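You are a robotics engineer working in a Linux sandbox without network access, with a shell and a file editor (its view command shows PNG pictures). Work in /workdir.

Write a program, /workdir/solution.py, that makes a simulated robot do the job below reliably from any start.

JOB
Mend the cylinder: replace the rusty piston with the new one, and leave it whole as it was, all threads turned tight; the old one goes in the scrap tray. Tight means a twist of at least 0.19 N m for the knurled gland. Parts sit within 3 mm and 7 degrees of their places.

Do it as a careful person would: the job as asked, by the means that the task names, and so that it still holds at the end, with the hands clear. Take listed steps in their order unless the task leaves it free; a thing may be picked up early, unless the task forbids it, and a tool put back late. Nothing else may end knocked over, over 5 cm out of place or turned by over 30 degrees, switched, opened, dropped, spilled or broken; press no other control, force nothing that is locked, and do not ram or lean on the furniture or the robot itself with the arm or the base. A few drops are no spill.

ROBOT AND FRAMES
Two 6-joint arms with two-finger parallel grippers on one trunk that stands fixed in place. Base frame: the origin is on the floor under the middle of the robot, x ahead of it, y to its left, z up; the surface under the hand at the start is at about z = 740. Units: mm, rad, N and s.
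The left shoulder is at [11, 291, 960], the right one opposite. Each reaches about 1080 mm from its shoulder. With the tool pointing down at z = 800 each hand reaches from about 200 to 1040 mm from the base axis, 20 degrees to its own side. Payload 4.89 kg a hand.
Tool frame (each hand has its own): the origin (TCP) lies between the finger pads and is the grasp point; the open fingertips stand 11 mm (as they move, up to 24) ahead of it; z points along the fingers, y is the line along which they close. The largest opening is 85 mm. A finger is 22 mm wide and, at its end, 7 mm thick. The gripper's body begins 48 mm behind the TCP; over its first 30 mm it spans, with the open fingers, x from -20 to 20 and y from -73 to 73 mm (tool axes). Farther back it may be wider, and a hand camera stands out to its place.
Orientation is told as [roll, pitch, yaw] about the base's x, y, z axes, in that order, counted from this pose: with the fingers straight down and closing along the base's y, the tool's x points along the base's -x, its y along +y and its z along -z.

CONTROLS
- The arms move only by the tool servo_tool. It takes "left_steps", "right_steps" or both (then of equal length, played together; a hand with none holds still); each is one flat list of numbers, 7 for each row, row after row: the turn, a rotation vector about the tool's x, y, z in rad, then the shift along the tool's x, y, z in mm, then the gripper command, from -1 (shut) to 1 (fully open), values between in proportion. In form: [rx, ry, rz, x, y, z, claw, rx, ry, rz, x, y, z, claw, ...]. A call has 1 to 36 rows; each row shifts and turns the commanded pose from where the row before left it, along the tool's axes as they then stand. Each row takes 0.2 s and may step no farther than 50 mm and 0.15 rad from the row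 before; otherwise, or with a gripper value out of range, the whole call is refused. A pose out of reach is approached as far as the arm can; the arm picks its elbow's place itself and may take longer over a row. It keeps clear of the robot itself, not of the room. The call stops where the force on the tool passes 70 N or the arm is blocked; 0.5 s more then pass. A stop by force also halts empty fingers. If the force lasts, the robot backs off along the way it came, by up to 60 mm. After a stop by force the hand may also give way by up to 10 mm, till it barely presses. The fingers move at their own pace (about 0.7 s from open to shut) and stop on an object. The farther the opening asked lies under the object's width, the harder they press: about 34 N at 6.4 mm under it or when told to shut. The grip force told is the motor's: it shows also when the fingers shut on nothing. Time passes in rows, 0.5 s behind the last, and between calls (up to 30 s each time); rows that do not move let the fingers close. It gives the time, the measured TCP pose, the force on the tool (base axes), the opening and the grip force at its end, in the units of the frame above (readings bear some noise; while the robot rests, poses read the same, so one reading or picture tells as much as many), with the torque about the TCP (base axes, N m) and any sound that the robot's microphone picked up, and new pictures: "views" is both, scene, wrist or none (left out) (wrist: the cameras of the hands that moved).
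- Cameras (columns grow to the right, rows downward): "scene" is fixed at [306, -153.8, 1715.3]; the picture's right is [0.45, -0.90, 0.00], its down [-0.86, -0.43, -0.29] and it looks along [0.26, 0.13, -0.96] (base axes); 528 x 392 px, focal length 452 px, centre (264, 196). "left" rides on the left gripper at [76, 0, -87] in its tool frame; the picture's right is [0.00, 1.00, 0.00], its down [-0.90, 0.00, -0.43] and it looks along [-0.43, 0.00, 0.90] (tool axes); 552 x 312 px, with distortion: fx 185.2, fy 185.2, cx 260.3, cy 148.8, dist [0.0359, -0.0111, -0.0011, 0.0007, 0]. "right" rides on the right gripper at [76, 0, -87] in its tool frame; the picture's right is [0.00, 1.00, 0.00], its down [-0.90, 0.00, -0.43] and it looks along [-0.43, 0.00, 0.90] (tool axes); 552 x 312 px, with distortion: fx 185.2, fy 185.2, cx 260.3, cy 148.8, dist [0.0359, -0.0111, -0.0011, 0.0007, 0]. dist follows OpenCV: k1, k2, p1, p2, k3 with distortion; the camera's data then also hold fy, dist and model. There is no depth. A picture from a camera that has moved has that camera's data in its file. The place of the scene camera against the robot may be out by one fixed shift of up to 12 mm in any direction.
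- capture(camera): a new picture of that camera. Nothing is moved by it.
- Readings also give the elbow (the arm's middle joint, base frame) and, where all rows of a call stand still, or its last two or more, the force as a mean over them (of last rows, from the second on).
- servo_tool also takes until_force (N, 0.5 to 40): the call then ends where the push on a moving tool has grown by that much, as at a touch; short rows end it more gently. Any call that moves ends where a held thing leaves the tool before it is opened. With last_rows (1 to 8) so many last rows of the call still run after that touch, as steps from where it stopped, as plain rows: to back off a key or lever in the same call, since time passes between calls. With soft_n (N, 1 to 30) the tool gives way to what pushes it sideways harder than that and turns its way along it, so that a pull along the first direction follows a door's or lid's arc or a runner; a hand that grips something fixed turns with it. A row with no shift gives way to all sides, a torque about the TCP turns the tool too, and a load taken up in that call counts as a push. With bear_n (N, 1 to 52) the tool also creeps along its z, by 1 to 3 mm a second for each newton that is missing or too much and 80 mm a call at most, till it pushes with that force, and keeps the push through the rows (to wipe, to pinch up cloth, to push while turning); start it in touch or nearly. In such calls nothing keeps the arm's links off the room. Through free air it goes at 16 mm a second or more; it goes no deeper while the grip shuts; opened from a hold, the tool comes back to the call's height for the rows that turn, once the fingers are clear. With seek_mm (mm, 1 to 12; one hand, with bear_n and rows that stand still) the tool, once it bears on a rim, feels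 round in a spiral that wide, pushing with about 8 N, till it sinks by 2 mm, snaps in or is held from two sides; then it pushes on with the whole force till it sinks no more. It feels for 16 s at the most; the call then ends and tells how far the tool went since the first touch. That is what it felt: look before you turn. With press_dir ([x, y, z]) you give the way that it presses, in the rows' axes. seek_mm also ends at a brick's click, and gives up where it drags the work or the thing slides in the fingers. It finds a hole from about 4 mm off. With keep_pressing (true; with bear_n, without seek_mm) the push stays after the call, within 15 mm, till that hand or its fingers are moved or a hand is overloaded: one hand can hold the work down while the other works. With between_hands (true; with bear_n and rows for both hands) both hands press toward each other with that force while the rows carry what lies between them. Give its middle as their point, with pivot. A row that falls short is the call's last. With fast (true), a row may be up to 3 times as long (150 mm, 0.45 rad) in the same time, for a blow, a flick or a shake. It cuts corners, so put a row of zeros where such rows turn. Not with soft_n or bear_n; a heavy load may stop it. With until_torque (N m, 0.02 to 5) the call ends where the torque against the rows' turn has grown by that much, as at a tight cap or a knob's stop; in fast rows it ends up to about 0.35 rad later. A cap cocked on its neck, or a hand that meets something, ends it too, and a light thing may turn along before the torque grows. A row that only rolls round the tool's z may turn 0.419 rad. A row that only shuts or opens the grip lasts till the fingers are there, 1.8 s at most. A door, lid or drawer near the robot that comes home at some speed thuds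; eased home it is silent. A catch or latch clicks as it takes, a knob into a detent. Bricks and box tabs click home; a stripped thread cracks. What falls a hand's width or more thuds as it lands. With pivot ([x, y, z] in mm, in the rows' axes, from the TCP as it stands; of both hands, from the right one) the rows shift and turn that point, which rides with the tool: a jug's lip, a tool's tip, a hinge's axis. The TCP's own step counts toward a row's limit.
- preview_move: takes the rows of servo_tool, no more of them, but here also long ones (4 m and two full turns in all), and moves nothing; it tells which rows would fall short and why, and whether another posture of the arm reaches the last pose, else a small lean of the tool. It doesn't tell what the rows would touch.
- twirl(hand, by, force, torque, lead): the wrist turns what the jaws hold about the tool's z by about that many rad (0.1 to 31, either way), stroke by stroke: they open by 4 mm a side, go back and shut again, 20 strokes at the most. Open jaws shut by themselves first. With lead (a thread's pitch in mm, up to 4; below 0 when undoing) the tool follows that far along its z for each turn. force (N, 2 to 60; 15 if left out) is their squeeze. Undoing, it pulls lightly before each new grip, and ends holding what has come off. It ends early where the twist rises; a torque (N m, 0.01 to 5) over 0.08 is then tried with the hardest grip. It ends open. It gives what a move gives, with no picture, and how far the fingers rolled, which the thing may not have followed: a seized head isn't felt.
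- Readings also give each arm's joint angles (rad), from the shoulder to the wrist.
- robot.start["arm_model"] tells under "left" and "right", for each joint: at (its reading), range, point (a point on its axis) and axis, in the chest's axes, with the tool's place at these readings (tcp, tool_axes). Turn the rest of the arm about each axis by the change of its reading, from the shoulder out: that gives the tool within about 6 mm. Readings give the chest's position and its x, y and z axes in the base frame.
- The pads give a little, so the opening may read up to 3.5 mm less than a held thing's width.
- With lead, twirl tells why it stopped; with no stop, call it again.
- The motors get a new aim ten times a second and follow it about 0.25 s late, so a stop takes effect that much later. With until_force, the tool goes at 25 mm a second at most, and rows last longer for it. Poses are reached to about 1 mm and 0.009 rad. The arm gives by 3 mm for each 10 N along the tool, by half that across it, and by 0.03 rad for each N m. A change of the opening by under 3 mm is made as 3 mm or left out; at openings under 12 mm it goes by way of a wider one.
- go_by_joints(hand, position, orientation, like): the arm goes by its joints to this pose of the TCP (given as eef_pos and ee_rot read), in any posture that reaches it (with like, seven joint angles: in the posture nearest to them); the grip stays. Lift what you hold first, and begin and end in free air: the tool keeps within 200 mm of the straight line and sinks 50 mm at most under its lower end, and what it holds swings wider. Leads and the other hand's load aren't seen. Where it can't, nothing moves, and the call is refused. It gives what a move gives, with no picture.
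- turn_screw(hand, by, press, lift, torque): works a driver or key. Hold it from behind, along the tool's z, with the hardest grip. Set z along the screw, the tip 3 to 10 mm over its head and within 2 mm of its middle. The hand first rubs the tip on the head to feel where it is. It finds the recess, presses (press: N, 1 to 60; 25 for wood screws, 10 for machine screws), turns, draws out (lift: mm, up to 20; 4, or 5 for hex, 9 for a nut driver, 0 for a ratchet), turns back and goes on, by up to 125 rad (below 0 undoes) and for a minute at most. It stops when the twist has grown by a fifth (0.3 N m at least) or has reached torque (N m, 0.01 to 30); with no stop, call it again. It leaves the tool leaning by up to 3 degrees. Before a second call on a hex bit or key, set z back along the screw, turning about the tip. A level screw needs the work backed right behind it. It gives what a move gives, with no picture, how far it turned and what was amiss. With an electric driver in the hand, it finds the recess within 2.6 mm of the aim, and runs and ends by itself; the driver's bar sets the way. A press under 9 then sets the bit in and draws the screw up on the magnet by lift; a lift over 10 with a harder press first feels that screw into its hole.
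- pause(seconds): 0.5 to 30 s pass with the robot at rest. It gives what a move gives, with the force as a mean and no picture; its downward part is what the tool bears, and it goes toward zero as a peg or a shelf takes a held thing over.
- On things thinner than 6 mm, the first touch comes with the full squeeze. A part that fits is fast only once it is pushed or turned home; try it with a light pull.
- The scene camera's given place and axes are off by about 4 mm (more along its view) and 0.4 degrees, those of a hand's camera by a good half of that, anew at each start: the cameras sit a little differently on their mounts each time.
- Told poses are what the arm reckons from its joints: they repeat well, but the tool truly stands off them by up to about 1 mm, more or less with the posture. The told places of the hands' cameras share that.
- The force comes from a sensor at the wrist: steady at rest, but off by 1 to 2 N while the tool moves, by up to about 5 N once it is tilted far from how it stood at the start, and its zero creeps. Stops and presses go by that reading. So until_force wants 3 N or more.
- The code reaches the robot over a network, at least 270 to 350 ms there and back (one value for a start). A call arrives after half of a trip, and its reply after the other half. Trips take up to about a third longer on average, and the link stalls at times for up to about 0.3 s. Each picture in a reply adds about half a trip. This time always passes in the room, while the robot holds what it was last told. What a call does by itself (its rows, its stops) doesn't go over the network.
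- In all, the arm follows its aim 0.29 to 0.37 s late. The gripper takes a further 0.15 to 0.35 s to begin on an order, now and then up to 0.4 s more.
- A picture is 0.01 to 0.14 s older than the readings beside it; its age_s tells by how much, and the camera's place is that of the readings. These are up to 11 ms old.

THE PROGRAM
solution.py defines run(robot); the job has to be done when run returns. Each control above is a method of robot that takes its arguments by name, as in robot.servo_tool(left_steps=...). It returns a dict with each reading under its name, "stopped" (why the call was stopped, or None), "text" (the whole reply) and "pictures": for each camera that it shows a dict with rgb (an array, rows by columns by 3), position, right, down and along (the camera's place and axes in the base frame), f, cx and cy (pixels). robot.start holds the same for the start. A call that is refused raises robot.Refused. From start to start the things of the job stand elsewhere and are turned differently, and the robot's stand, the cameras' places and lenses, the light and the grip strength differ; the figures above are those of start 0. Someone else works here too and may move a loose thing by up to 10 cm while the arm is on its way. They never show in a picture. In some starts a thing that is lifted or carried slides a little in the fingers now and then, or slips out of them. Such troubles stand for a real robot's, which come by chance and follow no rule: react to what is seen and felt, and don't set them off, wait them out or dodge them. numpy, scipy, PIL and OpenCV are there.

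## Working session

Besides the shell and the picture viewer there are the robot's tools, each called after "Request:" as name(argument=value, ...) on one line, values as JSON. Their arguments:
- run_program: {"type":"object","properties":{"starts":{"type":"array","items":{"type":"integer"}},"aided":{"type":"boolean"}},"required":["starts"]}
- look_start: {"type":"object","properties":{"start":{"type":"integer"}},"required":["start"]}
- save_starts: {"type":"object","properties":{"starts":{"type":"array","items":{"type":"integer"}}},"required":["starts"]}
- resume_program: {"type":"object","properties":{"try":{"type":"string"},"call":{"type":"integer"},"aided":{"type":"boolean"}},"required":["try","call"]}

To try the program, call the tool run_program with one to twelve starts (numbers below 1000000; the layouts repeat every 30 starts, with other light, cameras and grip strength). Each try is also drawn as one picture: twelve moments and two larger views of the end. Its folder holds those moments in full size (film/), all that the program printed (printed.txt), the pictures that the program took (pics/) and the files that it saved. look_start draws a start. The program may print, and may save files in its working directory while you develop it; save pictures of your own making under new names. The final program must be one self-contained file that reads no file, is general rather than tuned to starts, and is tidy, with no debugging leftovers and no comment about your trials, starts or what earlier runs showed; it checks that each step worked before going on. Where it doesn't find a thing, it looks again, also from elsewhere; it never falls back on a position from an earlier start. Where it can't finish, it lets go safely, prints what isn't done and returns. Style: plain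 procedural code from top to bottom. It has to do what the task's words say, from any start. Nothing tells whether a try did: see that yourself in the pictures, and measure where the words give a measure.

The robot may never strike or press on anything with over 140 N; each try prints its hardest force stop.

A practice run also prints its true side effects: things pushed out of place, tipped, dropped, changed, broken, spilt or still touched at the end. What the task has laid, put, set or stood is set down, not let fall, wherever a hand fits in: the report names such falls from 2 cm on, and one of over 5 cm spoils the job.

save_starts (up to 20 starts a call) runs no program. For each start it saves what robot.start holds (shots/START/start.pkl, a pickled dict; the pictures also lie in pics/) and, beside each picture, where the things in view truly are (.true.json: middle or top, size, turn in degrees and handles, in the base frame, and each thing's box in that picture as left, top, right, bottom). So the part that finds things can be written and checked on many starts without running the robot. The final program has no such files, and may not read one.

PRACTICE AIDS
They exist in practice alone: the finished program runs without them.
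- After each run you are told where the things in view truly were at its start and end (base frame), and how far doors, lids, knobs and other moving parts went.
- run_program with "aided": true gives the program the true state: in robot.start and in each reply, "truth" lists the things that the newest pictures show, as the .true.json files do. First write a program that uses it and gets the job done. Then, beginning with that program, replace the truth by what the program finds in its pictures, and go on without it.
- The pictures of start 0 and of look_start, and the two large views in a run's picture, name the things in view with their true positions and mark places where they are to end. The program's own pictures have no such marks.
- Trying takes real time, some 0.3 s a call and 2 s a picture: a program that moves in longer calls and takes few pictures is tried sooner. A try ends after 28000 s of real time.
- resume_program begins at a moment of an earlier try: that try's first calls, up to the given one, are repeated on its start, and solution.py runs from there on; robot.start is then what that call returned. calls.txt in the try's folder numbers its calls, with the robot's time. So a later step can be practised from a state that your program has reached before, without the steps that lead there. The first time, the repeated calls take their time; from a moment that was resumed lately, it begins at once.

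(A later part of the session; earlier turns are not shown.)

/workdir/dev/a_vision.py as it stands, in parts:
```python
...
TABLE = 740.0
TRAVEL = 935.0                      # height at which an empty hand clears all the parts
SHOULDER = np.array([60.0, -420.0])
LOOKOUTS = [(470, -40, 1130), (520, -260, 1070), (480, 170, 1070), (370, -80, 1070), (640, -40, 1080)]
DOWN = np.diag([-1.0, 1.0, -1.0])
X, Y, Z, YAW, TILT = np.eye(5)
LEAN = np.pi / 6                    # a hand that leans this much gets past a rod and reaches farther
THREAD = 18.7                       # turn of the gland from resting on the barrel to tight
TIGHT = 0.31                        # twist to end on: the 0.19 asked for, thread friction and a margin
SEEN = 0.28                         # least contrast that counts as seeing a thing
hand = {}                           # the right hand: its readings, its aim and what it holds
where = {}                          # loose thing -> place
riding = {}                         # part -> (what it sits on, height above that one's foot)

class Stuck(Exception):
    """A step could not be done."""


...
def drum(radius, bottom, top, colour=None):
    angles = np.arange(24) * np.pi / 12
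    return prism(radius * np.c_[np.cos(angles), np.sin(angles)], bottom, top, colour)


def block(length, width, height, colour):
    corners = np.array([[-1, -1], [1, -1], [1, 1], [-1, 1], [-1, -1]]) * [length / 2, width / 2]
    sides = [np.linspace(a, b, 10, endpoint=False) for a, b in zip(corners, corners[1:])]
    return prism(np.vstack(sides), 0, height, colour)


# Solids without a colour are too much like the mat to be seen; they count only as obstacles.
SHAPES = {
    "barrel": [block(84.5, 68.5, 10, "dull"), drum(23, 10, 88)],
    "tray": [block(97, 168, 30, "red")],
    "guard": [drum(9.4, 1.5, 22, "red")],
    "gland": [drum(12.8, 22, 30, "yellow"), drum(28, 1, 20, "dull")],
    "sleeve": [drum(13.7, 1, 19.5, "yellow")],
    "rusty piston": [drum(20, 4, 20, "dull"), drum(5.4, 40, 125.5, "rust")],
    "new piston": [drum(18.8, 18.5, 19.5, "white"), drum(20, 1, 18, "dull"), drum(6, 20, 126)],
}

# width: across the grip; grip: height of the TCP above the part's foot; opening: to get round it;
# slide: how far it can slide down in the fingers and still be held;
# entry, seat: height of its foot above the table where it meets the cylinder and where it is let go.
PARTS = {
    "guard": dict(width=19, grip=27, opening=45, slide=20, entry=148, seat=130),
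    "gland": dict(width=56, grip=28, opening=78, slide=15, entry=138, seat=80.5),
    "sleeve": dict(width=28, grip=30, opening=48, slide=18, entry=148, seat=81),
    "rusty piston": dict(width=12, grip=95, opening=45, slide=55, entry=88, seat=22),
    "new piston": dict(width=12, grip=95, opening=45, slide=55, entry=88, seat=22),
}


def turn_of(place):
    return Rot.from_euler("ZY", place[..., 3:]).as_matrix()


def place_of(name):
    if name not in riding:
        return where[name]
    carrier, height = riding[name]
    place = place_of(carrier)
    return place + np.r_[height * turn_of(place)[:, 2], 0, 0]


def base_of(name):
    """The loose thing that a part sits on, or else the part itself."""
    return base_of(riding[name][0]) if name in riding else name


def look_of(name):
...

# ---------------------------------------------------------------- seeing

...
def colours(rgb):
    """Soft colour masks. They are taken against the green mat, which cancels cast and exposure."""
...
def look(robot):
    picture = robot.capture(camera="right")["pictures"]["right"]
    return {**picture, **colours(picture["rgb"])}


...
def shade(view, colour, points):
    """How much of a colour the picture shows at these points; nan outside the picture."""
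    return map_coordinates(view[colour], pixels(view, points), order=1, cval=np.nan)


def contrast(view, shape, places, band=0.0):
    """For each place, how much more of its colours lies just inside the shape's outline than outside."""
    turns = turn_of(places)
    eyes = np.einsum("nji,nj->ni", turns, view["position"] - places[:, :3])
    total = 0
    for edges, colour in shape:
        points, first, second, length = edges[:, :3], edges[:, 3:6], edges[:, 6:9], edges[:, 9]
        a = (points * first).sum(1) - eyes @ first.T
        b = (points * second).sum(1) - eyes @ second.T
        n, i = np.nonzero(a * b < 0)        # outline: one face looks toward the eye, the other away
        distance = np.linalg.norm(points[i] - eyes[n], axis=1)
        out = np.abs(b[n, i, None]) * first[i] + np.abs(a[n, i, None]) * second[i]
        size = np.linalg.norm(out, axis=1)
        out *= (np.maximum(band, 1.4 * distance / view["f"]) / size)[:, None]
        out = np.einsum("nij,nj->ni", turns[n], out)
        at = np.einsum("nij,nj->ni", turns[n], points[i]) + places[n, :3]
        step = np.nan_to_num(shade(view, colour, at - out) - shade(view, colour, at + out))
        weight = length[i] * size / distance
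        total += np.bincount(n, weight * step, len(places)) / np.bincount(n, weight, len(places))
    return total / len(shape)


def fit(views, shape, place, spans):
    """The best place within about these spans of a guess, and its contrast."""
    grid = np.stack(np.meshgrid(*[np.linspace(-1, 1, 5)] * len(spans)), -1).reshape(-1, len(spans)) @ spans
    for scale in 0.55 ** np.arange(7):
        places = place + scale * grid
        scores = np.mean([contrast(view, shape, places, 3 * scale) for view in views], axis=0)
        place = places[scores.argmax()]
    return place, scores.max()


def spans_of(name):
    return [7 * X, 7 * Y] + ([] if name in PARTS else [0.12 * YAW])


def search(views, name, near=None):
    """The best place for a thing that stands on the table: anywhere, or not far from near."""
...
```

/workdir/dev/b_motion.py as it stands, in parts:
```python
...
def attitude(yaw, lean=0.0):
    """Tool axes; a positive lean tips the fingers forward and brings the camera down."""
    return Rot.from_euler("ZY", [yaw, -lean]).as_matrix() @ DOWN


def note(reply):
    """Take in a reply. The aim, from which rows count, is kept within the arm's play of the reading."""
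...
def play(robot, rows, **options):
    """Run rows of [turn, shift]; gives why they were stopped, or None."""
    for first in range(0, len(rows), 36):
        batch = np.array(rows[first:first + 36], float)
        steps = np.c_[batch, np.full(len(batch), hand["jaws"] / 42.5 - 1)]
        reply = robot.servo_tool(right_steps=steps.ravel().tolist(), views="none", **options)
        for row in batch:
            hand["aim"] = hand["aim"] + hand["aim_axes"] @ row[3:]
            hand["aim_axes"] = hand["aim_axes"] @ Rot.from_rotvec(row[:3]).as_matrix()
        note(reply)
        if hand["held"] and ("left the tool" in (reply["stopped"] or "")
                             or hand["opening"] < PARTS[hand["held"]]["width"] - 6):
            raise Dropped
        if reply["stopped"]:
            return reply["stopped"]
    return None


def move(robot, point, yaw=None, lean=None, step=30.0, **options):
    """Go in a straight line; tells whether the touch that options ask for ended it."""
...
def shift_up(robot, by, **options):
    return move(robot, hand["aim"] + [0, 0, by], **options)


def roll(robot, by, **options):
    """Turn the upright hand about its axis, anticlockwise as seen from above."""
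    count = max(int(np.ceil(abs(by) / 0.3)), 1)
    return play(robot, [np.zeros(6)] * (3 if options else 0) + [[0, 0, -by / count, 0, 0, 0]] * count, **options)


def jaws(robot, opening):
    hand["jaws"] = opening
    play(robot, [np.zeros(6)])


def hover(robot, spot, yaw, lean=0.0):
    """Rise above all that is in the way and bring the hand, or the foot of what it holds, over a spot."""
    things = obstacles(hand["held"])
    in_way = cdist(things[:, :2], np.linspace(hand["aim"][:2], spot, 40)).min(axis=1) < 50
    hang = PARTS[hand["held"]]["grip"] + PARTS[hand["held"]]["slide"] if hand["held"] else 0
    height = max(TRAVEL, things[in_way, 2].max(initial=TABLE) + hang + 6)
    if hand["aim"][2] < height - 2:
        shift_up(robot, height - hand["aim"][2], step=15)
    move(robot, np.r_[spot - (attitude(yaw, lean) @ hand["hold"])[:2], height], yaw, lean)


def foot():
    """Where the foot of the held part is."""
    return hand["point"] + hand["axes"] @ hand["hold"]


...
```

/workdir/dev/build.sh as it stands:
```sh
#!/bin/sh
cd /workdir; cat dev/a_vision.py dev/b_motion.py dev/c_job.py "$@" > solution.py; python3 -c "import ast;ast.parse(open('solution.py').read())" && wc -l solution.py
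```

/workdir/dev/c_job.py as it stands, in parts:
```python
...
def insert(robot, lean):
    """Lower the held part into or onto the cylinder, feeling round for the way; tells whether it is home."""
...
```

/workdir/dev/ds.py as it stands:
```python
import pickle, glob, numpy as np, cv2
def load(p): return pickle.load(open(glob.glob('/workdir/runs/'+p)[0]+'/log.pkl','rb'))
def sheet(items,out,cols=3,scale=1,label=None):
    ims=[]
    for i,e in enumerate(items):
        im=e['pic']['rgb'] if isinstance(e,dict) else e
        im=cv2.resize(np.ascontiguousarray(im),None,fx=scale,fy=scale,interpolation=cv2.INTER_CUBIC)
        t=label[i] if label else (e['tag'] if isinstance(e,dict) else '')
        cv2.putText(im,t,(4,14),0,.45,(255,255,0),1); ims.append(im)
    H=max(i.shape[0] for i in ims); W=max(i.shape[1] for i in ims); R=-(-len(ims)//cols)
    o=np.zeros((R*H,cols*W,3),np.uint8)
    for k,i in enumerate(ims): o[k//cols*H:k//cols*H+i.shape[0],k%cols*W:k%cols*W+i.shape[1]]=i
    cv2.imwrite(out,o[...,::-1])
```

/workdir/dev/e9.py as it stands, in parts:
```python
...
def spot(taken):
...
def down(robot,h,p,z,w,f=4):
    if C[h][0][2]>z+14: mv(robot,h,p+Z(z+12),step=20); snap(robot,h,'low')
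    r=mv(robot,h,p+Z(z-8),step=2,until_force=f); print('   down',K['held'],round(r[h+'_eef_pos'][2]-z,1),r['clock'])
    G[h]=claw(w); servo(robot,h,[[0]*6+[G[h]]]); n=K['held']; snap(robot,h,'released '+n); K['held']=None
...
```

View /workdir/m0.png

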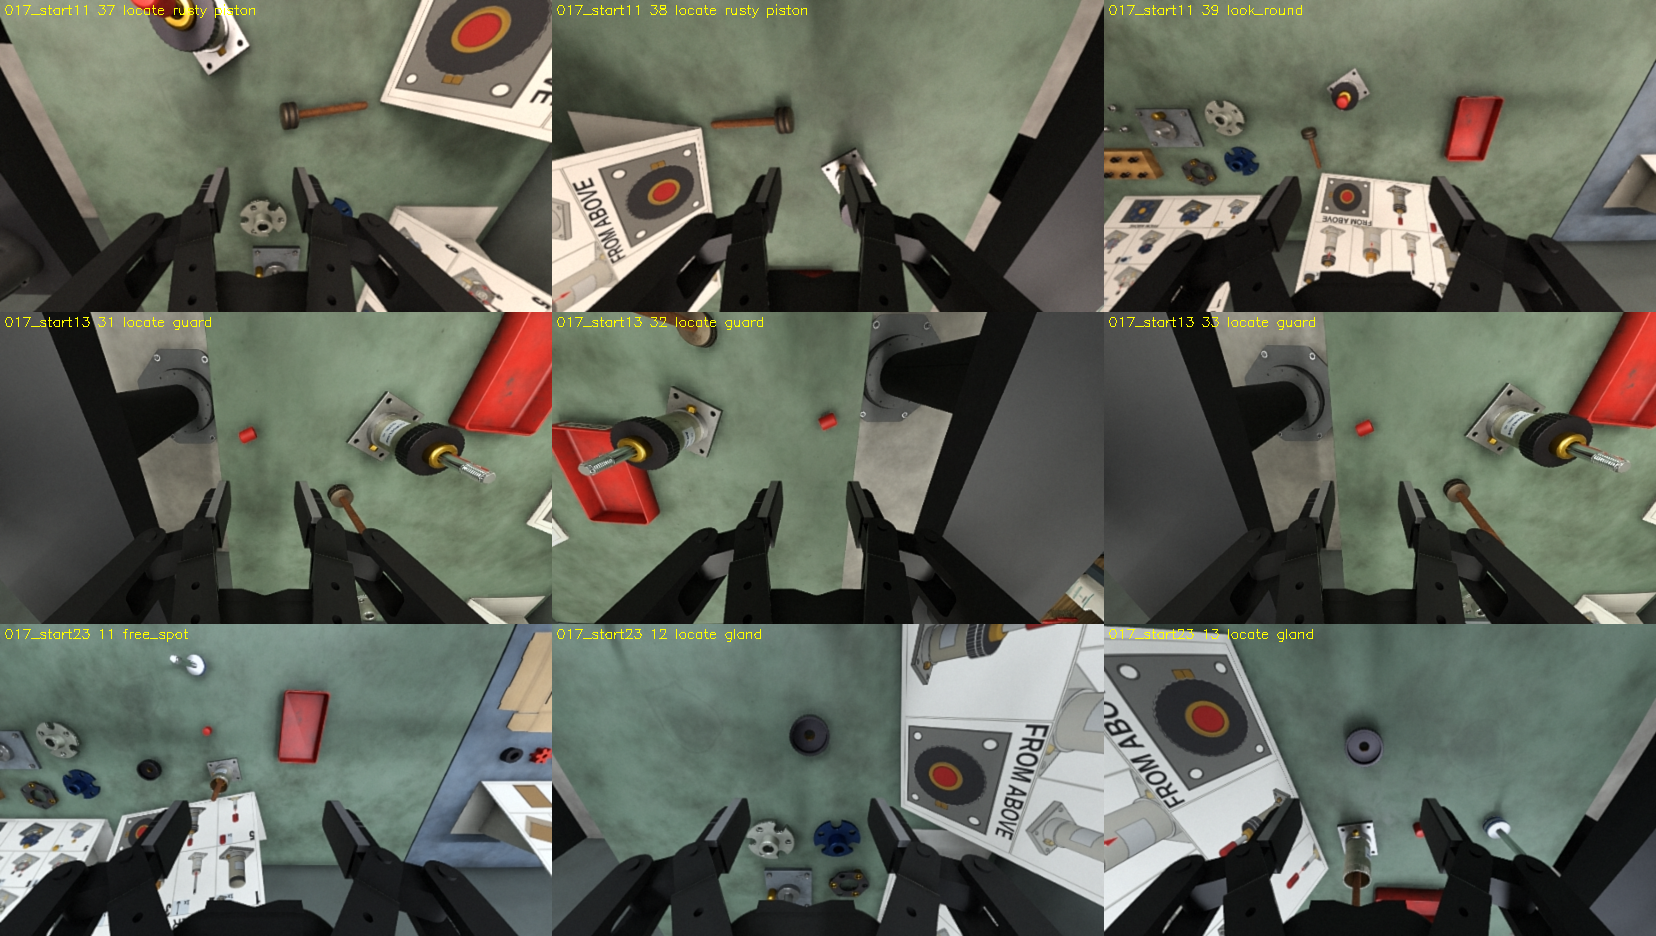

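```bash
cd /workdir
python3 - <<'E'
import pickle,numpy as np
np.set_printoptions(suppress=True,precision=2)
s=pickle.load(open('shots/0/start.pkl','rb'))
m=s['arm_model']['right']
for k,v in m.items():
    if isinstance(v,list) and isinstance(v[0],dict):
        for j in v: print(j)
    else: print(k,v)
E
grep -h "sight new piston\|sight tray" runs/01[57]_*/log.txt | sed 's/  */ /g' | head -20
```

```text
at [-0.01134, 0.06213, 0.0, 1.50395, 1.56573, 1.57097, -0.01152]
range [[-2.96706, 2.96706], [-1.65806, 1.95477], [0.0, 0.0], [0.03491, 2.86234], [-1.15192, 4.76475], [-2.96706, 2.96706], [-3.05433, 3.05433]]
point [[60.0, -420.0, 0.0], [61.6, -282.0, 0.0], [61.6, -282.0, 0.0], [86.5, -413.3, 424.2], [478.5, -417.8, 426.0], [479.9, -290.8, 426.0], [579.9, -291.9, 326.0]]
axis [[0.0, 0.0, 1.0], [0.0114, 0.9999, 0.0], [0.0, 0.0, 0.0], [0.0114, 0.9999, 0.0], [-0.0114, -0.9999, 0.0], [-0.9999, 0.0114, 0.0004], [-0.0004, -0.0002, -1.0]]
slides [False, False, False, False, False, False, False]
tcp [579.8, -292.0, 183.9]
tool_axes [[-1.0, -0.0001, 0.0004], [-0.0001, 1.0, -0.0002], [-0.0004, -0.0002, -1.0]]
 sight tray pic 31 [547.2 85.7 740. 1.8 0. ] 0.42
 sight tray pic 30 [679.4 -62.1 740. 1.6 0. ] 0.36
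```

```bash
cd /workdir && mkdir -p dev/old && cp dev/a_vision.py dev/b_motion.py dev/c_job.py dev/hook.py dev/old/ && python3 - <<'E'
a=open('dev/a_vision.py').read()
i=a.index('# Solids without a colour'); j=a.index('# ---------------------------------------------------------------- seeing')
a=a[:i]+'''# Solids without a colour are too much like the mat to be seen; they count only as obstacles.
SHAPES = {
    "barrel": [block(84.5, 68.5, 10, "dull"), drum(23, 10, 88)],
    "tray": [block(97, 168, 30, "red")],
    "guard": [drum(9.4, 1.5, 22, "red")],
    "gland": [drum(28, 1, 20, "dull"), drum(12.8, 22, 30, "yellow")],
    "sleeve": [drum(13.7, 1, 19.5, "yellow")],
    "rusty piston": [drum(20, 2, 20, "dull"), drum(5.4, 40, 125.5, "rust")],
    "new piston": [drum(20, 1, 19, "dull"), drum(18.8, 18.5, 19.5, "white"), drum(6, 20, 126)],
}

# width: across the grip; grip: height of the TCP above the part's foot; girth: of its widest drum;
# slide: how far it can slide down in the fingers and still be held;
# entry, seat: height of its foot above the table where it meets the cylinder and where it is let go;
# rests: each way it can rest on the table, as its tilt and the height of its foot.
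PISTON = dict(width=12, grip=95, girth=39, slide=55, entry=88, seat=22, rests=[(0, 0), (1.69, 21.8)])
PARTS = {
    "guard": dict(width=19, grip=27, girth=19, slide=20, entry=148, seat=130,
                  rests=[(0, 0), (np.pi / 2, 9.5), (np.pi, 23)]),
    "gland": dict(width=56, grip=28, girth=56, slide=15, entry=138, seat=80.5,
                  rests=[(0, 0), (np.pi / 2, 28), (np.pi, 31)]),
    "sleeve": dict(width=28, grip=30, girth=28, slide=18, entry=148, seat=81,
                   rests=[(0, 0), (np.pi / 2, 14)]),
    "rusty piston": PISTON,
    "new piston": PISTON,
}


def turn_of(place):
    return Rot.from_euler("ZY", place[..., 3:]).as_matrix()


def place_of(name):
    if name not in riding:
        return where[name]
    carrier, height = riding[name]
    place = place_of(carrier)
    return place + np.r_[height * turn_of(place)[:, 2], 0, 0]


def core_of(place):
    """The middle of a part's widest drum."""
    return place[:3] + CORE * turn_of(place)[:, 2]


def resting(spot, yaw=0.0, rest=(0, 0)):
    """The place of a thing that rests on the table with its core over a spot."""
    tilt, height = rest
    back = CORE * np.sin(tilt)
    return np.array([spot[0] - back * np.cos(yaw), spot[1] - back * np.sin(yaw), TABLE + height, yaw, tilt])


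def base_of(name):
    """The loose thing that a part sits on, or else the part itself."""
    return base_of(riding[name][0]) if name in riding else name


def look_of(name, tilt=0):
    """The solids of a thing that show at a tilt."""
    shape = [solid for solid in SHAPES[name] if solid[1]]
    if name == "new piston" and tilt:
        return [shape[0], drum(6, 25, 126, "solid")]
    return shape[:1] if tilt == np.pi else shape


def obstacles(*but):
    """Points on the leaflets and on all known things, without the named ones and what sits on them."""
    names = [name for name in [*where, *riding] if name not in but and base_of(name) not in but]
    walls = [np.c_[SPOTS[paper], np.full(paper.sum(), TABLE + height)][::7] for height in (40, 120, 200, 270)]
    return np.vstack([edges[:, :3] @ turn_of(place_of(name)).T + place_of(name)[:3]
                      for name in names for edges, _ in SHAPES[name]] + walls + [np.zeros(3)])


'''+a[j:]
a=a.replace('''DOWN = np.diag''','''GRID = np.mgrid[240:900:5, -480:440:5].astype(float)
SPOTS = GRID.reshape(2, -1).T       # where things are looked for and set down
DOWN = np.diag''')
a=a.replace('''THREAD = 18.7 ''','''CORE = 10.5                         # from a part's foot to the middle of its widest drum
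THREAD = 18.7 ''').replace('TIGHT = 0.31','TIGHT = 0.33')
a=a.replace('''

class Stuck''','''paper = np.zeros(len(SPOTS), bool)  # the spots under or behind a leaflet


class Stuck''',1)
i=a.index('def spans_of')
a=a[:i]+'''def search(view, name, rest, near, radius):
    """The best place for a thing in one of its rests within a radius of a spot, and its contrast."""
    shape = look_of(name, rest[0])
    colour = shape[0][1]
    spots = SPOTS[~paper & (np.linalg.norm(SPOTS - near, axis=1) < radius)]
    cores = np.c_[spots, np.full(len(spots), core_of(resting(near, 0, rest))[2])]
    spots = spots[shade({**view, colour: cv2.dilate(view[colour], np.ones((5, 5)))}, colour, cores) > 0.4]
    if not len(spots):
        return resting(near, 0, rest), 0.0
    if name not in PARTS:
        yaws = np.arange(14) * np.pi / 14
    elif 0 < rest[0] < np.pi:
        yaws = np.arange(0, 2 * np.pi, 0.08 if "piston" in name else 0.3)
    else:
        yaws = [0]
    spans = [7 * X, 7 * Y] + [0.12 * YAW] * (len(yaws) > 1)
    places = np.array([resting(spot, yaw, rest) for spot in spots for yaw in yaws])
    scores = np.concatenate([contrast(view, shape, chunk, 4)
                             for chunk in np.array_split(places, 1 + len(places) // 2000)])
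    found = []
    while len(found) < 4 and scores.max() > -1:
        best = places[scores.argmax()]
        found.append(fit(view, shape, best, spans))
        scores[np.linalg.norm(places[:, :2] - best[:2], axis=1) < 20] = -1
    return max(found, key=lambda item: item[1])
'''
a=a.replace('def fit(views,','def fit(view,').replace('scores = np.mean([contrast(view, shape, places, 3 * scale) for view in views], axis=0)','scores = contrast(view, shape, places, 3 * scale)')
open('dev/a_vision.py','w').write(a)
E
cat > dev/p1.py <<'E'
import sys; sys.path.insert(0,'dev')
from ds import *; import a_vision as A
ims=[]
for r in ['017_start11','017_start13','017_start14','017_start15','017_start22','017_start23','015_start19','015_start25','017_start20']:
    e=load(r)[0]; rgb=e['pic']['rgb']; c=A.colours(rgb)
    w=(c['white']>0.6).astype(np.uint8)
    m=cv2.morphologyEx(w,cv2.MORPH_CLOSE,np.ones((5,5))); m=cv2.morphologyEx(m,cv2.MORPH_OPEN,np.ones((13,13)))
    im=rgb.copy(); im[m>0]=im[m>0]//2+np.array([0,0,127],np.uint8); ims.append(im)
sheet(ims,'m0.png',3,1)
E
python3 dev/p1.py
```

```text
(no output)
```

View /workdir/m0.png

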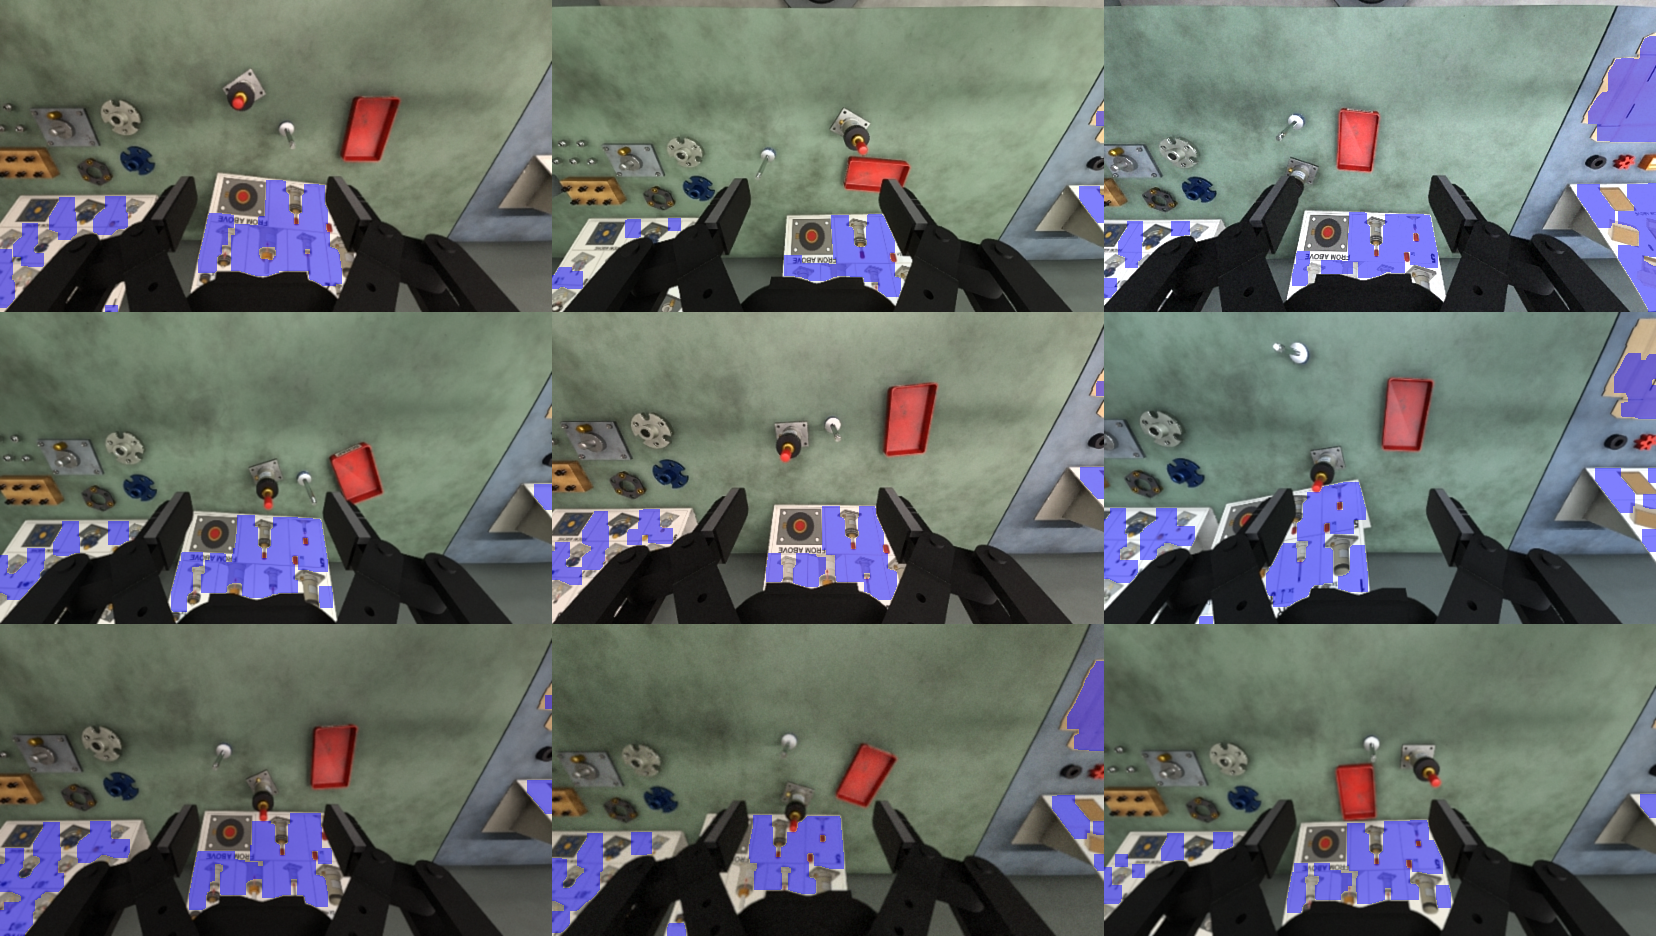

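```bash
cd /workdir && python3 - <<'E'
a=open('dev/a_vision.py').read()
a=a.replace('''def contrast(view''','''def map_leaflets(picture):
    """Note the spots that big white sheets stand on or hide."""
    white = cv2.morphologyEx((colours(picture["rgb"])["white"] > 0.5).astype(np.uint8), cv2.MORPH_OPEN, np.ones((2, 2)))
    sheets = np.zeros(white.shape, np.uint8)
    for outline in cv2.findContours(white, cv2.RETR_EXTERNAL, cv2.CHAIN_APPROX_SIMPLE)[0]:
        if cv2.contourArea(outline) > 1500:
            cv2.fillConvexPoly(sheets, cv2.convexHull(outline), 1)
    paper[:] |= shade({**picture, "sheets": sheets.astype(float)}, "sheets", np.c_[SPOTS, np.full(len(SPOTS), TABLE)]) > 0.5


def contrast(view''')
open('dev/a_vision.py','w').write(a)
E
cat > dev/p2.py <<'E'
import sys,json; sys.path.insert(0,'dev')
from ds import *; import a_vision as A
ims=[]
for s in range(30):
    st=pickle.load(open('shots/%d/start.pkl'%s,'rb')); A.paper[:]=False
    for c in ('left','right'): A.map_leaflets(st['pictures'][c])
    im=np.dstack([A.paper.reshape(A.GRID.shape[1:]).astype(np.uint8)*150]*3).copy()
    T={}
    for f in glob.glob('shots/%d/pics/*.true.json'%s):
        j=json.load(open(f)); j=j if isinstance(j,list) else j.get('things',j)
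        for t in j:
            c=t.get('centre') or t.get('top')
            if c: T[t['name'],round(c[1],-2)]=c
    d=[]
    for (n,_),c in T.items():
        col={'leaflet':(0,0,255),'cylinder barrel':(255,255,0),'scrap tray':(255,0,0),'new piston':(0,255,255)}.get(n)
        if col: cv2.circle(im,(int((c[1]+480)/5),int((c[0]-240)/5)),3,col,-1)
        if col and n!='leaflet' and A.paper.any(): d.append(np.linalg.norm(A.SPOTS[A.paper]-c[:2],axis=1).min())
    print(s,round(min(d)),end='; ')
    ims.append(np.pad(im,((1,1),(1,1),(0,0)),constant_values=255))
sheet(ims,'m0.png',6,1,[str(i) for i in range(30)])
E
python3 dev/p2.py
```

```text
0 91; 1 172; 2 70; 3 160; 4 158; 5 141; 6 160; 7 162; 8 139; 9 108; 10 157; 11 171; 12 120; 13 172; 14 197; 15 160; 16 162; 17 165; 18 155; 19 103; 20 120; 21 238; 22 238; 23 82; 24 111; 25 110; 26 113; 27 105; 28 140; 29 163; 
```

View /workdir/m0.png

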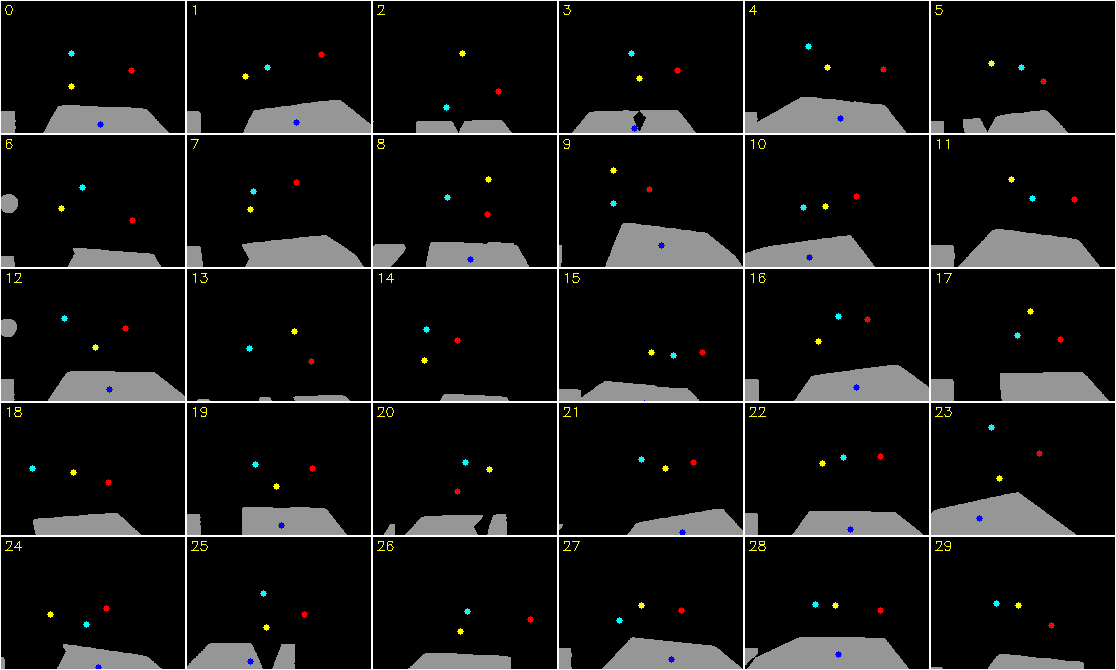

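```bash
cd /workdir && python3 - <<'E'
a=open('dev/a_vision.py').read()
a=a.replace('''paper = np.zeros(len(SPOTS), bool)  # the spots under or behind a leaflet''','''paper = np.zeros(len(SPOTS))        # for each spot, how high a leaflet stands there''')
a=a.replace('''    walls = [np.c_[SPOTS[paper], np.full(paper.sum(), TABLE + height)][::7] for height in (40, 120, 200, 270)]
''','''    leaflets = np.c_[SPOTS, TABLE + paper][paper > 0][::5]
''').replace('+ walls + [np.zeros(3)])','+ [leaflets, np.zeros(3)])')
a=a.replace('SPOTS[~paper & (','SPOTS[(paper == 0) & (')
i=a.index('def map_leaflets'); j=a.index('def contrast')
a=a[:i]+'''def depth_in(region):
    """For each spot, how far it lies inside a region of spots."""
    return 5 * cv2.distanceTransform(region.reshape(GRID.shape[1:]).astype(np.uint8), cv2.DIST_L2, 5).ravel()


def map_leaflets(picture):
    """Note where big white sheets stand; they lean back from their feet."""
    white = (colours(picture["rgb"])["white"] > 0.5).astype(np.uint8)
    white = cv2.morphologyEx(white, cv2.MORPH_OPEN, np.ones((2, 2)))
    sheets = np.zeros(white.shape, np.float32)
    for outline in cv2.findContours(white, cv2.RETR_EXTERNAL, cv2.CHAIN_APPROX_SIMPLE)[0]:
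        if cv2.contourArea(outline) > 3000:
            cv2.fillConvexPoly(sheets, cv2.convexHull(outline), 1)
    hidden = shade({**picture, "sheets": sheets}, "sheets", np.c_[SPOTS, np.full(len(SPOTS), TABLE)]) > 0.5
    paper[:] = np.minimum(4 * depth_in(hidden | (paper > 0)), 270)


'''+a[j:]
open('dev/a_vision.py','w').write(a)

b=open('dev/b_motion.py').read()
b=b.replace('''hand["opening"] < PARTS[hand["held"]]["width"] - 6):''','''hand["opening"] < hand["width"] - 6):''')
i=b.index('def hover')
b=b[:i]+'''def let_go(robot, opening):
    """Open the fingers and rise clear of the parts."""
    hand.update(held=None, hold=np.zeros(3))
    jaws(robot, opening)
    shift_up(robot, max(TRAVEL - hand["aim"][2], 0), step=15)


def hover(robot, spot, yaw, lean=0.0):
    """Rise above all that is in the way and bring the hand, or the foot of what it holds, over a spot."""
    things = obstacles(hand["held"])
    in_way = cdist(things[:, :2], np.linspace(hand["aim"][:2], spot, 40)).min(axis=1) < 50
    hang = hand["point"][2] - foot()[2] + (PARTS[hand["held"]]["slide"] if hand["held"] else 25)
    height = max(TRAVEL, things[in_way, 2].max(initial=TABLE) + hang + 6)
    if hand["aim"][2] < height - 2:
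        shift_up(robot, height - hand["aim"][2], step=15)
    move(robot, np.r_[spot - (attitude(yaw, lean) @ hand["hold"])[:2], height], yaw, lean)


def foot():
    """Where the foot of the held part is."""
    return hand["point"] + hand["axes"] @ hand["hold"]


def lower(robot, height, force=5.0):
    """Lower the held part's foot to a height, the last stretch slowly; tells whether it touched."""
    drop = foot()[2] - height
    if drop > 30 and shift_up(robot, 26 - drop, until_force=force):
        return True
    return shift_up(robot, height - foot()[2], step=2, until_force=force)


def clasp(robot, point, yaw, lean, width):
    """Come down with open fingers and shut them; tells whether they hold something this wide."""
    hand["jaws"] = opening = width + GAP
    hover(robot, point[:2], yaw, lean)
    if not move(robot, point, until_force=6):
        jaws(robot, 0)
        if abs(hand["opening"] - width) < 4:
            hand["width"] = width
            return True
    let_go(robot, opening)
    return False


def clearance(things, point, axes, width):
    """The room between some points and the hand, which is open round something this wide."""
    finger = (width + GAP) / 2
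    balls = np.array([[x, side * y, z, radius] for side in (-1, 1) for x, y, z, radius in (
        (0, finger + 2, 10, 12), (0, finger + 12, -20, 16), (0, 52, -60, 22), (0, 15, -65, 22),
        (76, 20, -95, 26), (0, 0, -120, 45), (0, 0, -180, 50), (0, 20, -240, 55), (100, 30, -240, 60))])
    return (cdist(point + balls[:, :3] @ axes.T, things) - balls[:, 3:]).min()


def roomy_yaw(point, hold, lean, width, *ignored):
    """The yaw nearest to straight ahead at which the hand, holding something at a point, has room."""
    things = obstacles(*ignored)

    def merit(yaw):
        axes = attitude(yaw, lean)
        return min(clearance(things, point - axes @ hold, axes, width), 15) - abs(yaw)

    return max(np.arange(-1.5, 2.3, 0.25), key=merit)
'''
open('dev/b_motion.py','w').write(b)
a=open('dev/a_vision.py').read()
a=a.replace('''THREAD = 18.7 ''','''GAP = 24.0                          # by how much the open fingers are wider than a part
THREAD = 18.7 ''')
open('dev/a_vision.py','w').write(a)
E
cat > dev/c_job.py <<'E'


# ---------------------------------------------------------------- finding things

def rests_of(name):
    return PARTS[name]["rests"] if name in PARTS else [(0, 0)]


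def look_from(robot, point):
    """A view of the table from high up."""
    if hand["aim"][2] < point[2] - 40:
        shift_up(robot, point[2] - 40 - hand["aim"][2])
    if not hand["held"]:
        hand["jaws"] = 85
    move(robot, np.array(point, float), 0.0, 0.0, step=45)
    return look(robot)


def look_round(robot, names, first=0):
    """Search the whole table for things, from one lookout after another."""
    best = dict.fromkeys(names, SEEN)
    for point in np.roll(LOOKOUTS, -first, axis=0):
        view = look_from(robot, point)
        for name in names:
            for rest in rests_of(name):
                place, score = search(view, name, rest, point[:2], np.inf)
                if score > best[name]:
                    best[name], where[name] = score, place
        if min(best.values()) > 0.48:
            return
    for name in names:
        if best[name] == SEEN:
            raise Stuck(f"the {name} is nowhere to be seen")


def look_twice(robot, spot):
    """Two views of a spot from opposite sides; the errors of the camera cancel in their mean."""
    if not hand["held"]:
        hand["jaws"] = 70
    hover(robot, spot, -np.pi / 2)
    first = look(robot)
    roll(robot, np.pi)
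    return first, look(robot)


def locate(robot, name):
    """Measure where and how a thing rests."""
    for attempt in range(6):
        guess = core_of(where[name])[:2]
        views = look_twice(robot, guess)
        pairs = [[search(view, name, rest, guess, 30) for view in views] for rest in rests_of(name)]
        (one, first), (two, second) = max(pairs, key=lambda pair: pair[0][1] + pair[1][1])
        middle = (core_of(one) + core_of(two))[:2] / 2
        if min(first, second) < SEEN or np.linalg.norm(core_of(one) - core_of(two)) > 22:
            look_round(robot, [name], attempt)
            continue
        where[name] = resting(middle, one[3], (one[4], one[2] - TABLE))
        if np.linalg.norm(middle - guess) < 12:
            return views
    raise Stuck(f"the {name} can't be made out")


def room_on_table(robot):
    """For each spot, how far the mat is clear round it."""
    view = look_from(robot, LOOKOUTS[0])
    clear = shade(view, "solid", np.c_[SPOTS, np.full(len(SPOTS), TABLE)]) < 0.6
    clear &= cdist(SPOTS, obstacles()[::4, :2]).min(axis=1) > 5
    clear &= SPOTS[:, 0] > SPOTS[clear, 0].min() + 50          # keep away from the table's edge
    return depth_in(clear) * (np.linalg.norm(SPOTS - SHOULDER, axis=1) < 780)


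def free_spot(robot):
    """A clear spot near the cylinder."""
    merit = np.minimum(room_on_table(robot), 80) - 0.08 * np.linalg.norm(SPOTS - where["barrel"][:2], axis=1)
    return SPOTS[merit.argmax()]


def free_stretch(robot, name):
    """A clear spot, and a heading in which the hand has room to swing low over it."""
    room = room_on_table(robot)
    things = obstacles(name)[::3]
    choices = []
    for index in np.flatnonzero(room > min(0.6 * room.max(), 45))[::9]:
        spot = SPOTS[index]
        outward = np.arctan2(*(spot - SHOULDER)[::-1])
        for heading in outward + np.linspace(-1.1, 1.1, 7):
            wrist = spot + 210 * np.array([np.cos(heading), np.sin(heading)])
            gap = min(clearance(things, np.r_[spot, TABLE + 30], attitude(heading, lean), PARTS[name]["girth"])
                      for lean in (-1.0, 0.7))
            merit = min(room[index], 70) + 2 * min(gap, 30) - 0.02 * np.linalg.norm(spot - where[name][:2])
            if np.linalg.norm(wrist - SHOULDER) < 800 and wrist[1] > spot[1] - 60:
                choices.append((merit, *spot, heading))
    if not choices:
        raise Stuck(f"there is no room to stand the {name} up")
    _, *spot, heading = max(choices)
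    return np.array(spot), heading


# ---------------------------------------------------------------- standing up what has toppled

def wrap(angle):
    return (angle + np.pi) % (2 * np.pi) - np.pi


def pinch_of(name):
    """Where, in tool axes, the very tips of the fingers hold a part's widest drum."""
    return np.array([-2.5, 0, 21 - 13 * (PARTS[name]["girth"] / 85) ** 2])


def lay_out(robot, name, spot, heading):
    """Carry a toppled part to a spot and lay it with its top toward a heading."""
    place, girth = where[name], PARTS[name]["girth"]
    point = core_of(place) + [0, 0, pinch_of(name)[2] - 0.2 * girth]
    turn = wrap(heading - place[3])
    yaw = wrap(2 * place[3] + turn) / 2 - turn / 2
    if place[4] == np.pi:
        yaw, turn = roomy_yaw(point, np.zeros(3), 0.0, girth, name), 0.0
    if clasp(robot, point, np.clip(yaw, -2.8, 2.8), 0.0, girth):
        hand.update(held=name, hold=np.array([0, 0, hand["point"][2] - TABLE]))
        set_down(robot, spot, np.clip(yaw + turn, -2.8, 2.8))
        where[name] = resting(spot, heading, (place[4], place[2] - TABLE))


def tip_up(robot, name, heading):
    """Give a toppled part a quarter turn toward upright, by swinging the hand about its fingertips."""
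    place, pinch, rests = where[name], pinch_of(name), PARTS[name]["rests"]
    core = core_of(place)
    rest = max(rest for rest in rests if rest[0] < place[4])
    first, last = np.array([-0.6, 0.4]) * (place[4] - rest[0])
    if clasp(robot, core - attitude(heading, first) @ pinch, heading, first, PARTS[name]["girth"]):
        hand.update(held=name, hold=pinch)
        shift_up(robot, 25, step=10)
        move(robot, core + [0, 0, 35] - attitude(heading, last) @ pinch, heading, last)
        where[name] = resting(core, heading, rest)
        lower(robot, core_of(where[name])[2] - 8, 4)
        let_go(robot, hand["width"] + GAP)


def stand_up(robot, name):
    spot, heading = free_stretch(robot, name)
    for _ in range(8):
        place = where[name]
        askew = wrap(place[3] - heading) if place[4] < np.pi else 0.0
        if "piston" not in name:
            askew = wrap(2 * askew) / 2
        if abs(askew) > 0.4 or np.linalg.norm(core_of(place)[:2] - spot) > 30:
            lay_out(robot, name, spot, heading)
        else:
            tip_up(robot, name, heading + askew)
        locate(robot, name)
        if not where[name][4]:
            return
    raise Stuck(f"the {name} can't be stood up")


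# ---------------------------------------------------------------- handling parts

def grasp(robot, name, lean=0.0):
    """Shut the fingers on a part where it stands or sits."""
    part, base = PARTS[name], base_of(name)
    hold = attitude(0, lean).T @ [10 * np.sin(lean), 0, -part["grip"]]
    for _ in range(3):
        locate(robot, base)
        if where[base][4]:
            stand_up(robot, base)
        point = place_of(name)[:3]
        yaw = roomy_yaw(point, hold, lean, part["width"], base)
        if clasp(robot, point - attitude(yaw, lean) @ hold, yaw, lean, part["width"]):
            return
    raise Stuck(f"the {name} can't be gripped")


def take(robot, name, lean=0.0):
    grasp(robot, name, lean)
    where[name] = place_of(name)
    riding.pop(name, None)
    hand.update(held=name, hold=hand["axes"].T @ (where[name][:3] - hand["point"]) * [1, 0, 1])


def set_down(robot, spot, yaw=None, lean=0.0):
    name = hand["held"]
    if yaw is None:
        yaw = roomy_yaw(np.r_[spot, TABLE], hand["hold"], lean, hand["width"], name)
    hover(robot, spot, yaw, lean)
    if not lower(robot, TABLE - 15) or foot()[2] > TABLE + PARTS[name]["slide"] + 8:
        raise Stuck(f"the {name} can't be set down")
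    where[name] = resting(spot)
    let_go(robot, hand["width"] + GAP)


def set_aside(robot, name):
    for _ in range(5):
        try:
            spot = free_spot(robot)
            take(robot, name)
            set_down(robot, spot)
            return
        except Dropped:
            find_dropped(robot)
    raise Stuck(f"the {name} keeps slipping")


def seat_of(name):
    return ("new piston", 20) if name == "sleeve" else ("barrel", PARTS[name]["seat"])


def insert(robot, lean):
    """Lower the held part into or onto the cylinder, feeling round for the way; tells whether it is home."""
    name = hand["held"]
    part = PARTS[name]
    axis = where["barrel"][:2]
    yaw = roomy_yaw(np.r_[axis, TABLE + part["seat"]], hand["hold"], lean, part["width"], name, "barrel")
    hover(robot, axis, yaw, lean)
    along, across = attitude(yaw)[:2, 0], attitude(yaw)[:2, 1]
    above = hand["aim"].copy()
    for a, b in ((0, 0), (2, 0), (-2, 0), (0, 2), (0, -2), (4, 0), (-4, 0)):
        move(robot, np.r_[above[:2] + a * along + b * across, hand["aim"][2]], yaw, lean)
        if not lower(robot, TABLE + part["entry"] - 8, 7):
            lower(robot, TABLE + part["seat"] - (name != "sleeve") * 6)
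        if foot()[2] < TABLE + part["entry"] - 8:
            return True
        shift_up(robot, 24)
    return False


def install(robot, name, lean=0.0):
    for _ in range(5):
        try:
            locate(robot, "barrel")
            take(robot, name, lean)
            origin = where[name][:2]
            if insert(robot, lean):
                del where[name]
                riding[name] = seat_of(name)
                let_go(robot, hand["width"] + GAP)
                return
            set_down(robot, origin, lean=lean)
        except Dropped:
            find_dropped(robot)
    raise Stuck(f"the {name} won't go in")


def find_dropped(robot):
    name = hand["held"]
    print(f"The {name} slipped out of the fingers.")
    where[name] = resting(foot())
    let_go(robot, hand["width"] + GAP)
    if np.linalg.norm((where[name] - where["barrel"])[:2]) < 5:
        del where[name]
        riding[name] = seat_of(name)


# ---------------------------------------------------------------- the thread

def regrip(robot, yaw, height):
    """Let go of the gland, wind the wrist to a yaw and grip again; gives the twist read while free."""
    if hand["push"] > 3:
        play(robot, [[0, 0, 0, 0, 0, -0.45 * hand["push"]]])
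    if hand["opening"] < 64:
        jaws(robot, 70)
    move(robot, np.r_[where["barrel"][:2], TABLE + height + PARTS["gland"]["grip"]], step=5)
    roll(robot, yaw - hand["yaw"])
    zero = hand["twist"]
    jaws(robot, 0)
    if abs(hand["opening"] - PARTS["gland"]["width"]) > 4:
        raise Stuck("the gland isn't between the fingers")
    return zero


def unscrew(robot):
    """Undo the gland. The barrel stands free, so the hand presses it on the table while it turns."""
    grasp(robot, "gland")
    zero = hand["twist"]
    for _ in range(4):
        roll(robot, 0.4, bear_n=20)
        if abs(hand["twist"] - zero) < 0.17:
            break
    else:
        raise Stuck("the gland doesn't come loose")
    for stroke in range(7):
        regrip(robot, hand["middle"] - 2.6, 76.5 + min(1.2 * stroke, 4))
        roll(robot, 5.2, bear_n=5)
        if stroke >= 3:
            regrip(robot, 0.0, PARTS["gland"]["seat"])
            fast = shift_up(robot, 8, step=2, until_force=7)
            shift_up(robot, -12, step=2, until_force=5 + 6 * fast)
            if not fast:
                riding["gland"] = seat_of("gland")
                let_go(robot, 80)
                return
    raise Stuck("the gland doesn't come off its thread")


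def screw_tight(robot):
    """Run the gland down in long strokes, then tighten it in small steps."""
    turned = 0.0
    grasp(robot, "gland")
    for stroke in range(4):
        regrip(robot, hand["middle"] + 2.4, PARTS["gland"]["seat"] - 1.1 * stroke)
        start = hand["yaw"]
        stopped = roll(robot, -(THREAD - 0.7) / 4, bear_n=6, until_torque=0.13)
        turned += start - hand["yaw"]
        if stopped:
            break
    for stroke in range(5):
        zero = regrip(robot, hand["middle"] + 2.4, 79)
        twists = [0, 0]
        while hand["yaw"] > hand["middle"] - 2.4:
            step = 0.07 if twists[-1] > 0.1 else 0.14
            play(robot, [[0, 0, step, 0, 0, 0], np.zeros(6), np.zeros(6)], bear_n=13)
            turned += step
            twists.append(hand["twist"] - zero)
            if twists[-1] > TIGHT or 0.28 < twists[-3] > twists[-1] - 0.02:
                play(robot, [[0, 0, 0, 0, 0, -0.45 * hand["push"]]])
                let_go(robot, 80)
                riding["gland"] = ("barrel", 76)
                if turned < THREAD - 4:
                    raise Stuck("the gland went tight before it was home")
                return
    raise Stuck("the gland doesn't get tight")


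# ---------------------------------------------------------------- the job

def scrap(robot, name):
    for _ in range(5):
        try:
            take(robot, name, LEAN)
            for _ in range(4):
                spot = where["tray"][:2]
                hover(robot, spot, np.arctan2(*(spot - SHOULDER)[::-1]), LEAN)
                place, score = search(look(robot), "tray", (0, 0), spot, 140)
                if score < SEEN:
                    look_round(robot, ["tray"])
                    continue
                where["tray"] = place
                if np.linalg.norm(place[:2] - spot) < 15:
                    break
            else:
                raise Stuck("the tray can't be made out")
            set_down(robot, spot, hand["yaw"], LEAN)
            return
        except Dropped:
            find_dropped(robot)
    raise Stuck(f"the {name} keeps slipping")


def park_left_arm(robot):
    start = np.array(robot.start["left_eef_pos"], float)
    axes = Rot.from_euler("xyz", robot.start["left_ee_rot"]).as_matrix() @ DOWN
    row = np.r_[0, 0, 0, axes.T @ ([450, 520, 1120] - start) / 16, 1]
    note(robot.servo_tool(left_steps=np.tile(row, 16).tolist(), views="none"))


def begin(robot):
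    hand.clear()
    where.clear()
    riding.clear()
    paper[:] = 0
    hand.update(held=None, hold=np.zeros(3), jaws=85, wanted_lean=0.0)
    riding.update({"guard": ("barrel", 130), "gland": ("barrel", 76),
                   "rusty piston": ("barrel", 22), "sleeve": ("rusty piston", 20)})
    for camera in ("left", "right"):
        map_leaflets(robot.start["pictures"][camera])
    park_left_arm(robot)
    look_round(robot, ["barrel", "new piston", "tray"])


def run(robot):
    try:
        begin(robot)
        set_aside(robot, "guard")
        unscrew(robot)
        set_aside(robot, "gland")
        set_aside(robot, "rusty piston")
        install(robot, "new piston")
        install(robot, "sleeve", LEAN)
        install(robot, "gland")
        screw_tight(robot)
        install(robot, "guard")
        scrap(robot, "rusty piston")
        look_from(robot, LOOKOUTS[0])
    except Stuck as trouble:
        print("Not done:", trouble)
E
cat dev/t7.py
```

```text
import sys; sys.path.insert(0,'dev')
from ds import *; from a_vision import *; import json, time
np.set_printoptions(suppress=True,precision=1,linewidth=150)
TN={'barrel':'cylinder barrel','tray':'scrap tray','new piston':'new piston','guard':'thread guard','gland':'knurled gland','sleeve':'stop sleeve','rusty piston':'rusty piston'}
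def mk(pic,m=np.zeros(6)): return mounted({**pic,**colours(pic['rgb'])},m)
if __name__=='__main__':
  riding.update({'guard':('barrel',130),'gland':('barrel',76)})
  for s in range(30):
    T={}
    for f in glob.glob('shots/%d/**/*.true.json'%s,recursive=True):
        d=json.load(open(f)); d=d if isinstance(d,list) else d.get('things',d)
        T.update({t['name']:t for t in d if 'centre' in t})
    p=pickle.load(open('shots/%d/start.pkl'%s,'rb'))['pictures']; V=[mk(p['right']),mk(p['left'])]; o='%2d'%s; t0=time.time()
    for n in ('barrel','new piston','tray'):
        o+=' | '+n[:3]
        for vs in ([V[0]],[V[1]],V):
            q,sc=search(vs,n); e=np.linalg.norm(q[:2]-T[TN[n]]['centre'][:2]) if q is not None else 999
            o+=' %.2f%s'%(sc,' ' if e<12 else '*')
    print(o,round(time.time()-t0))
```

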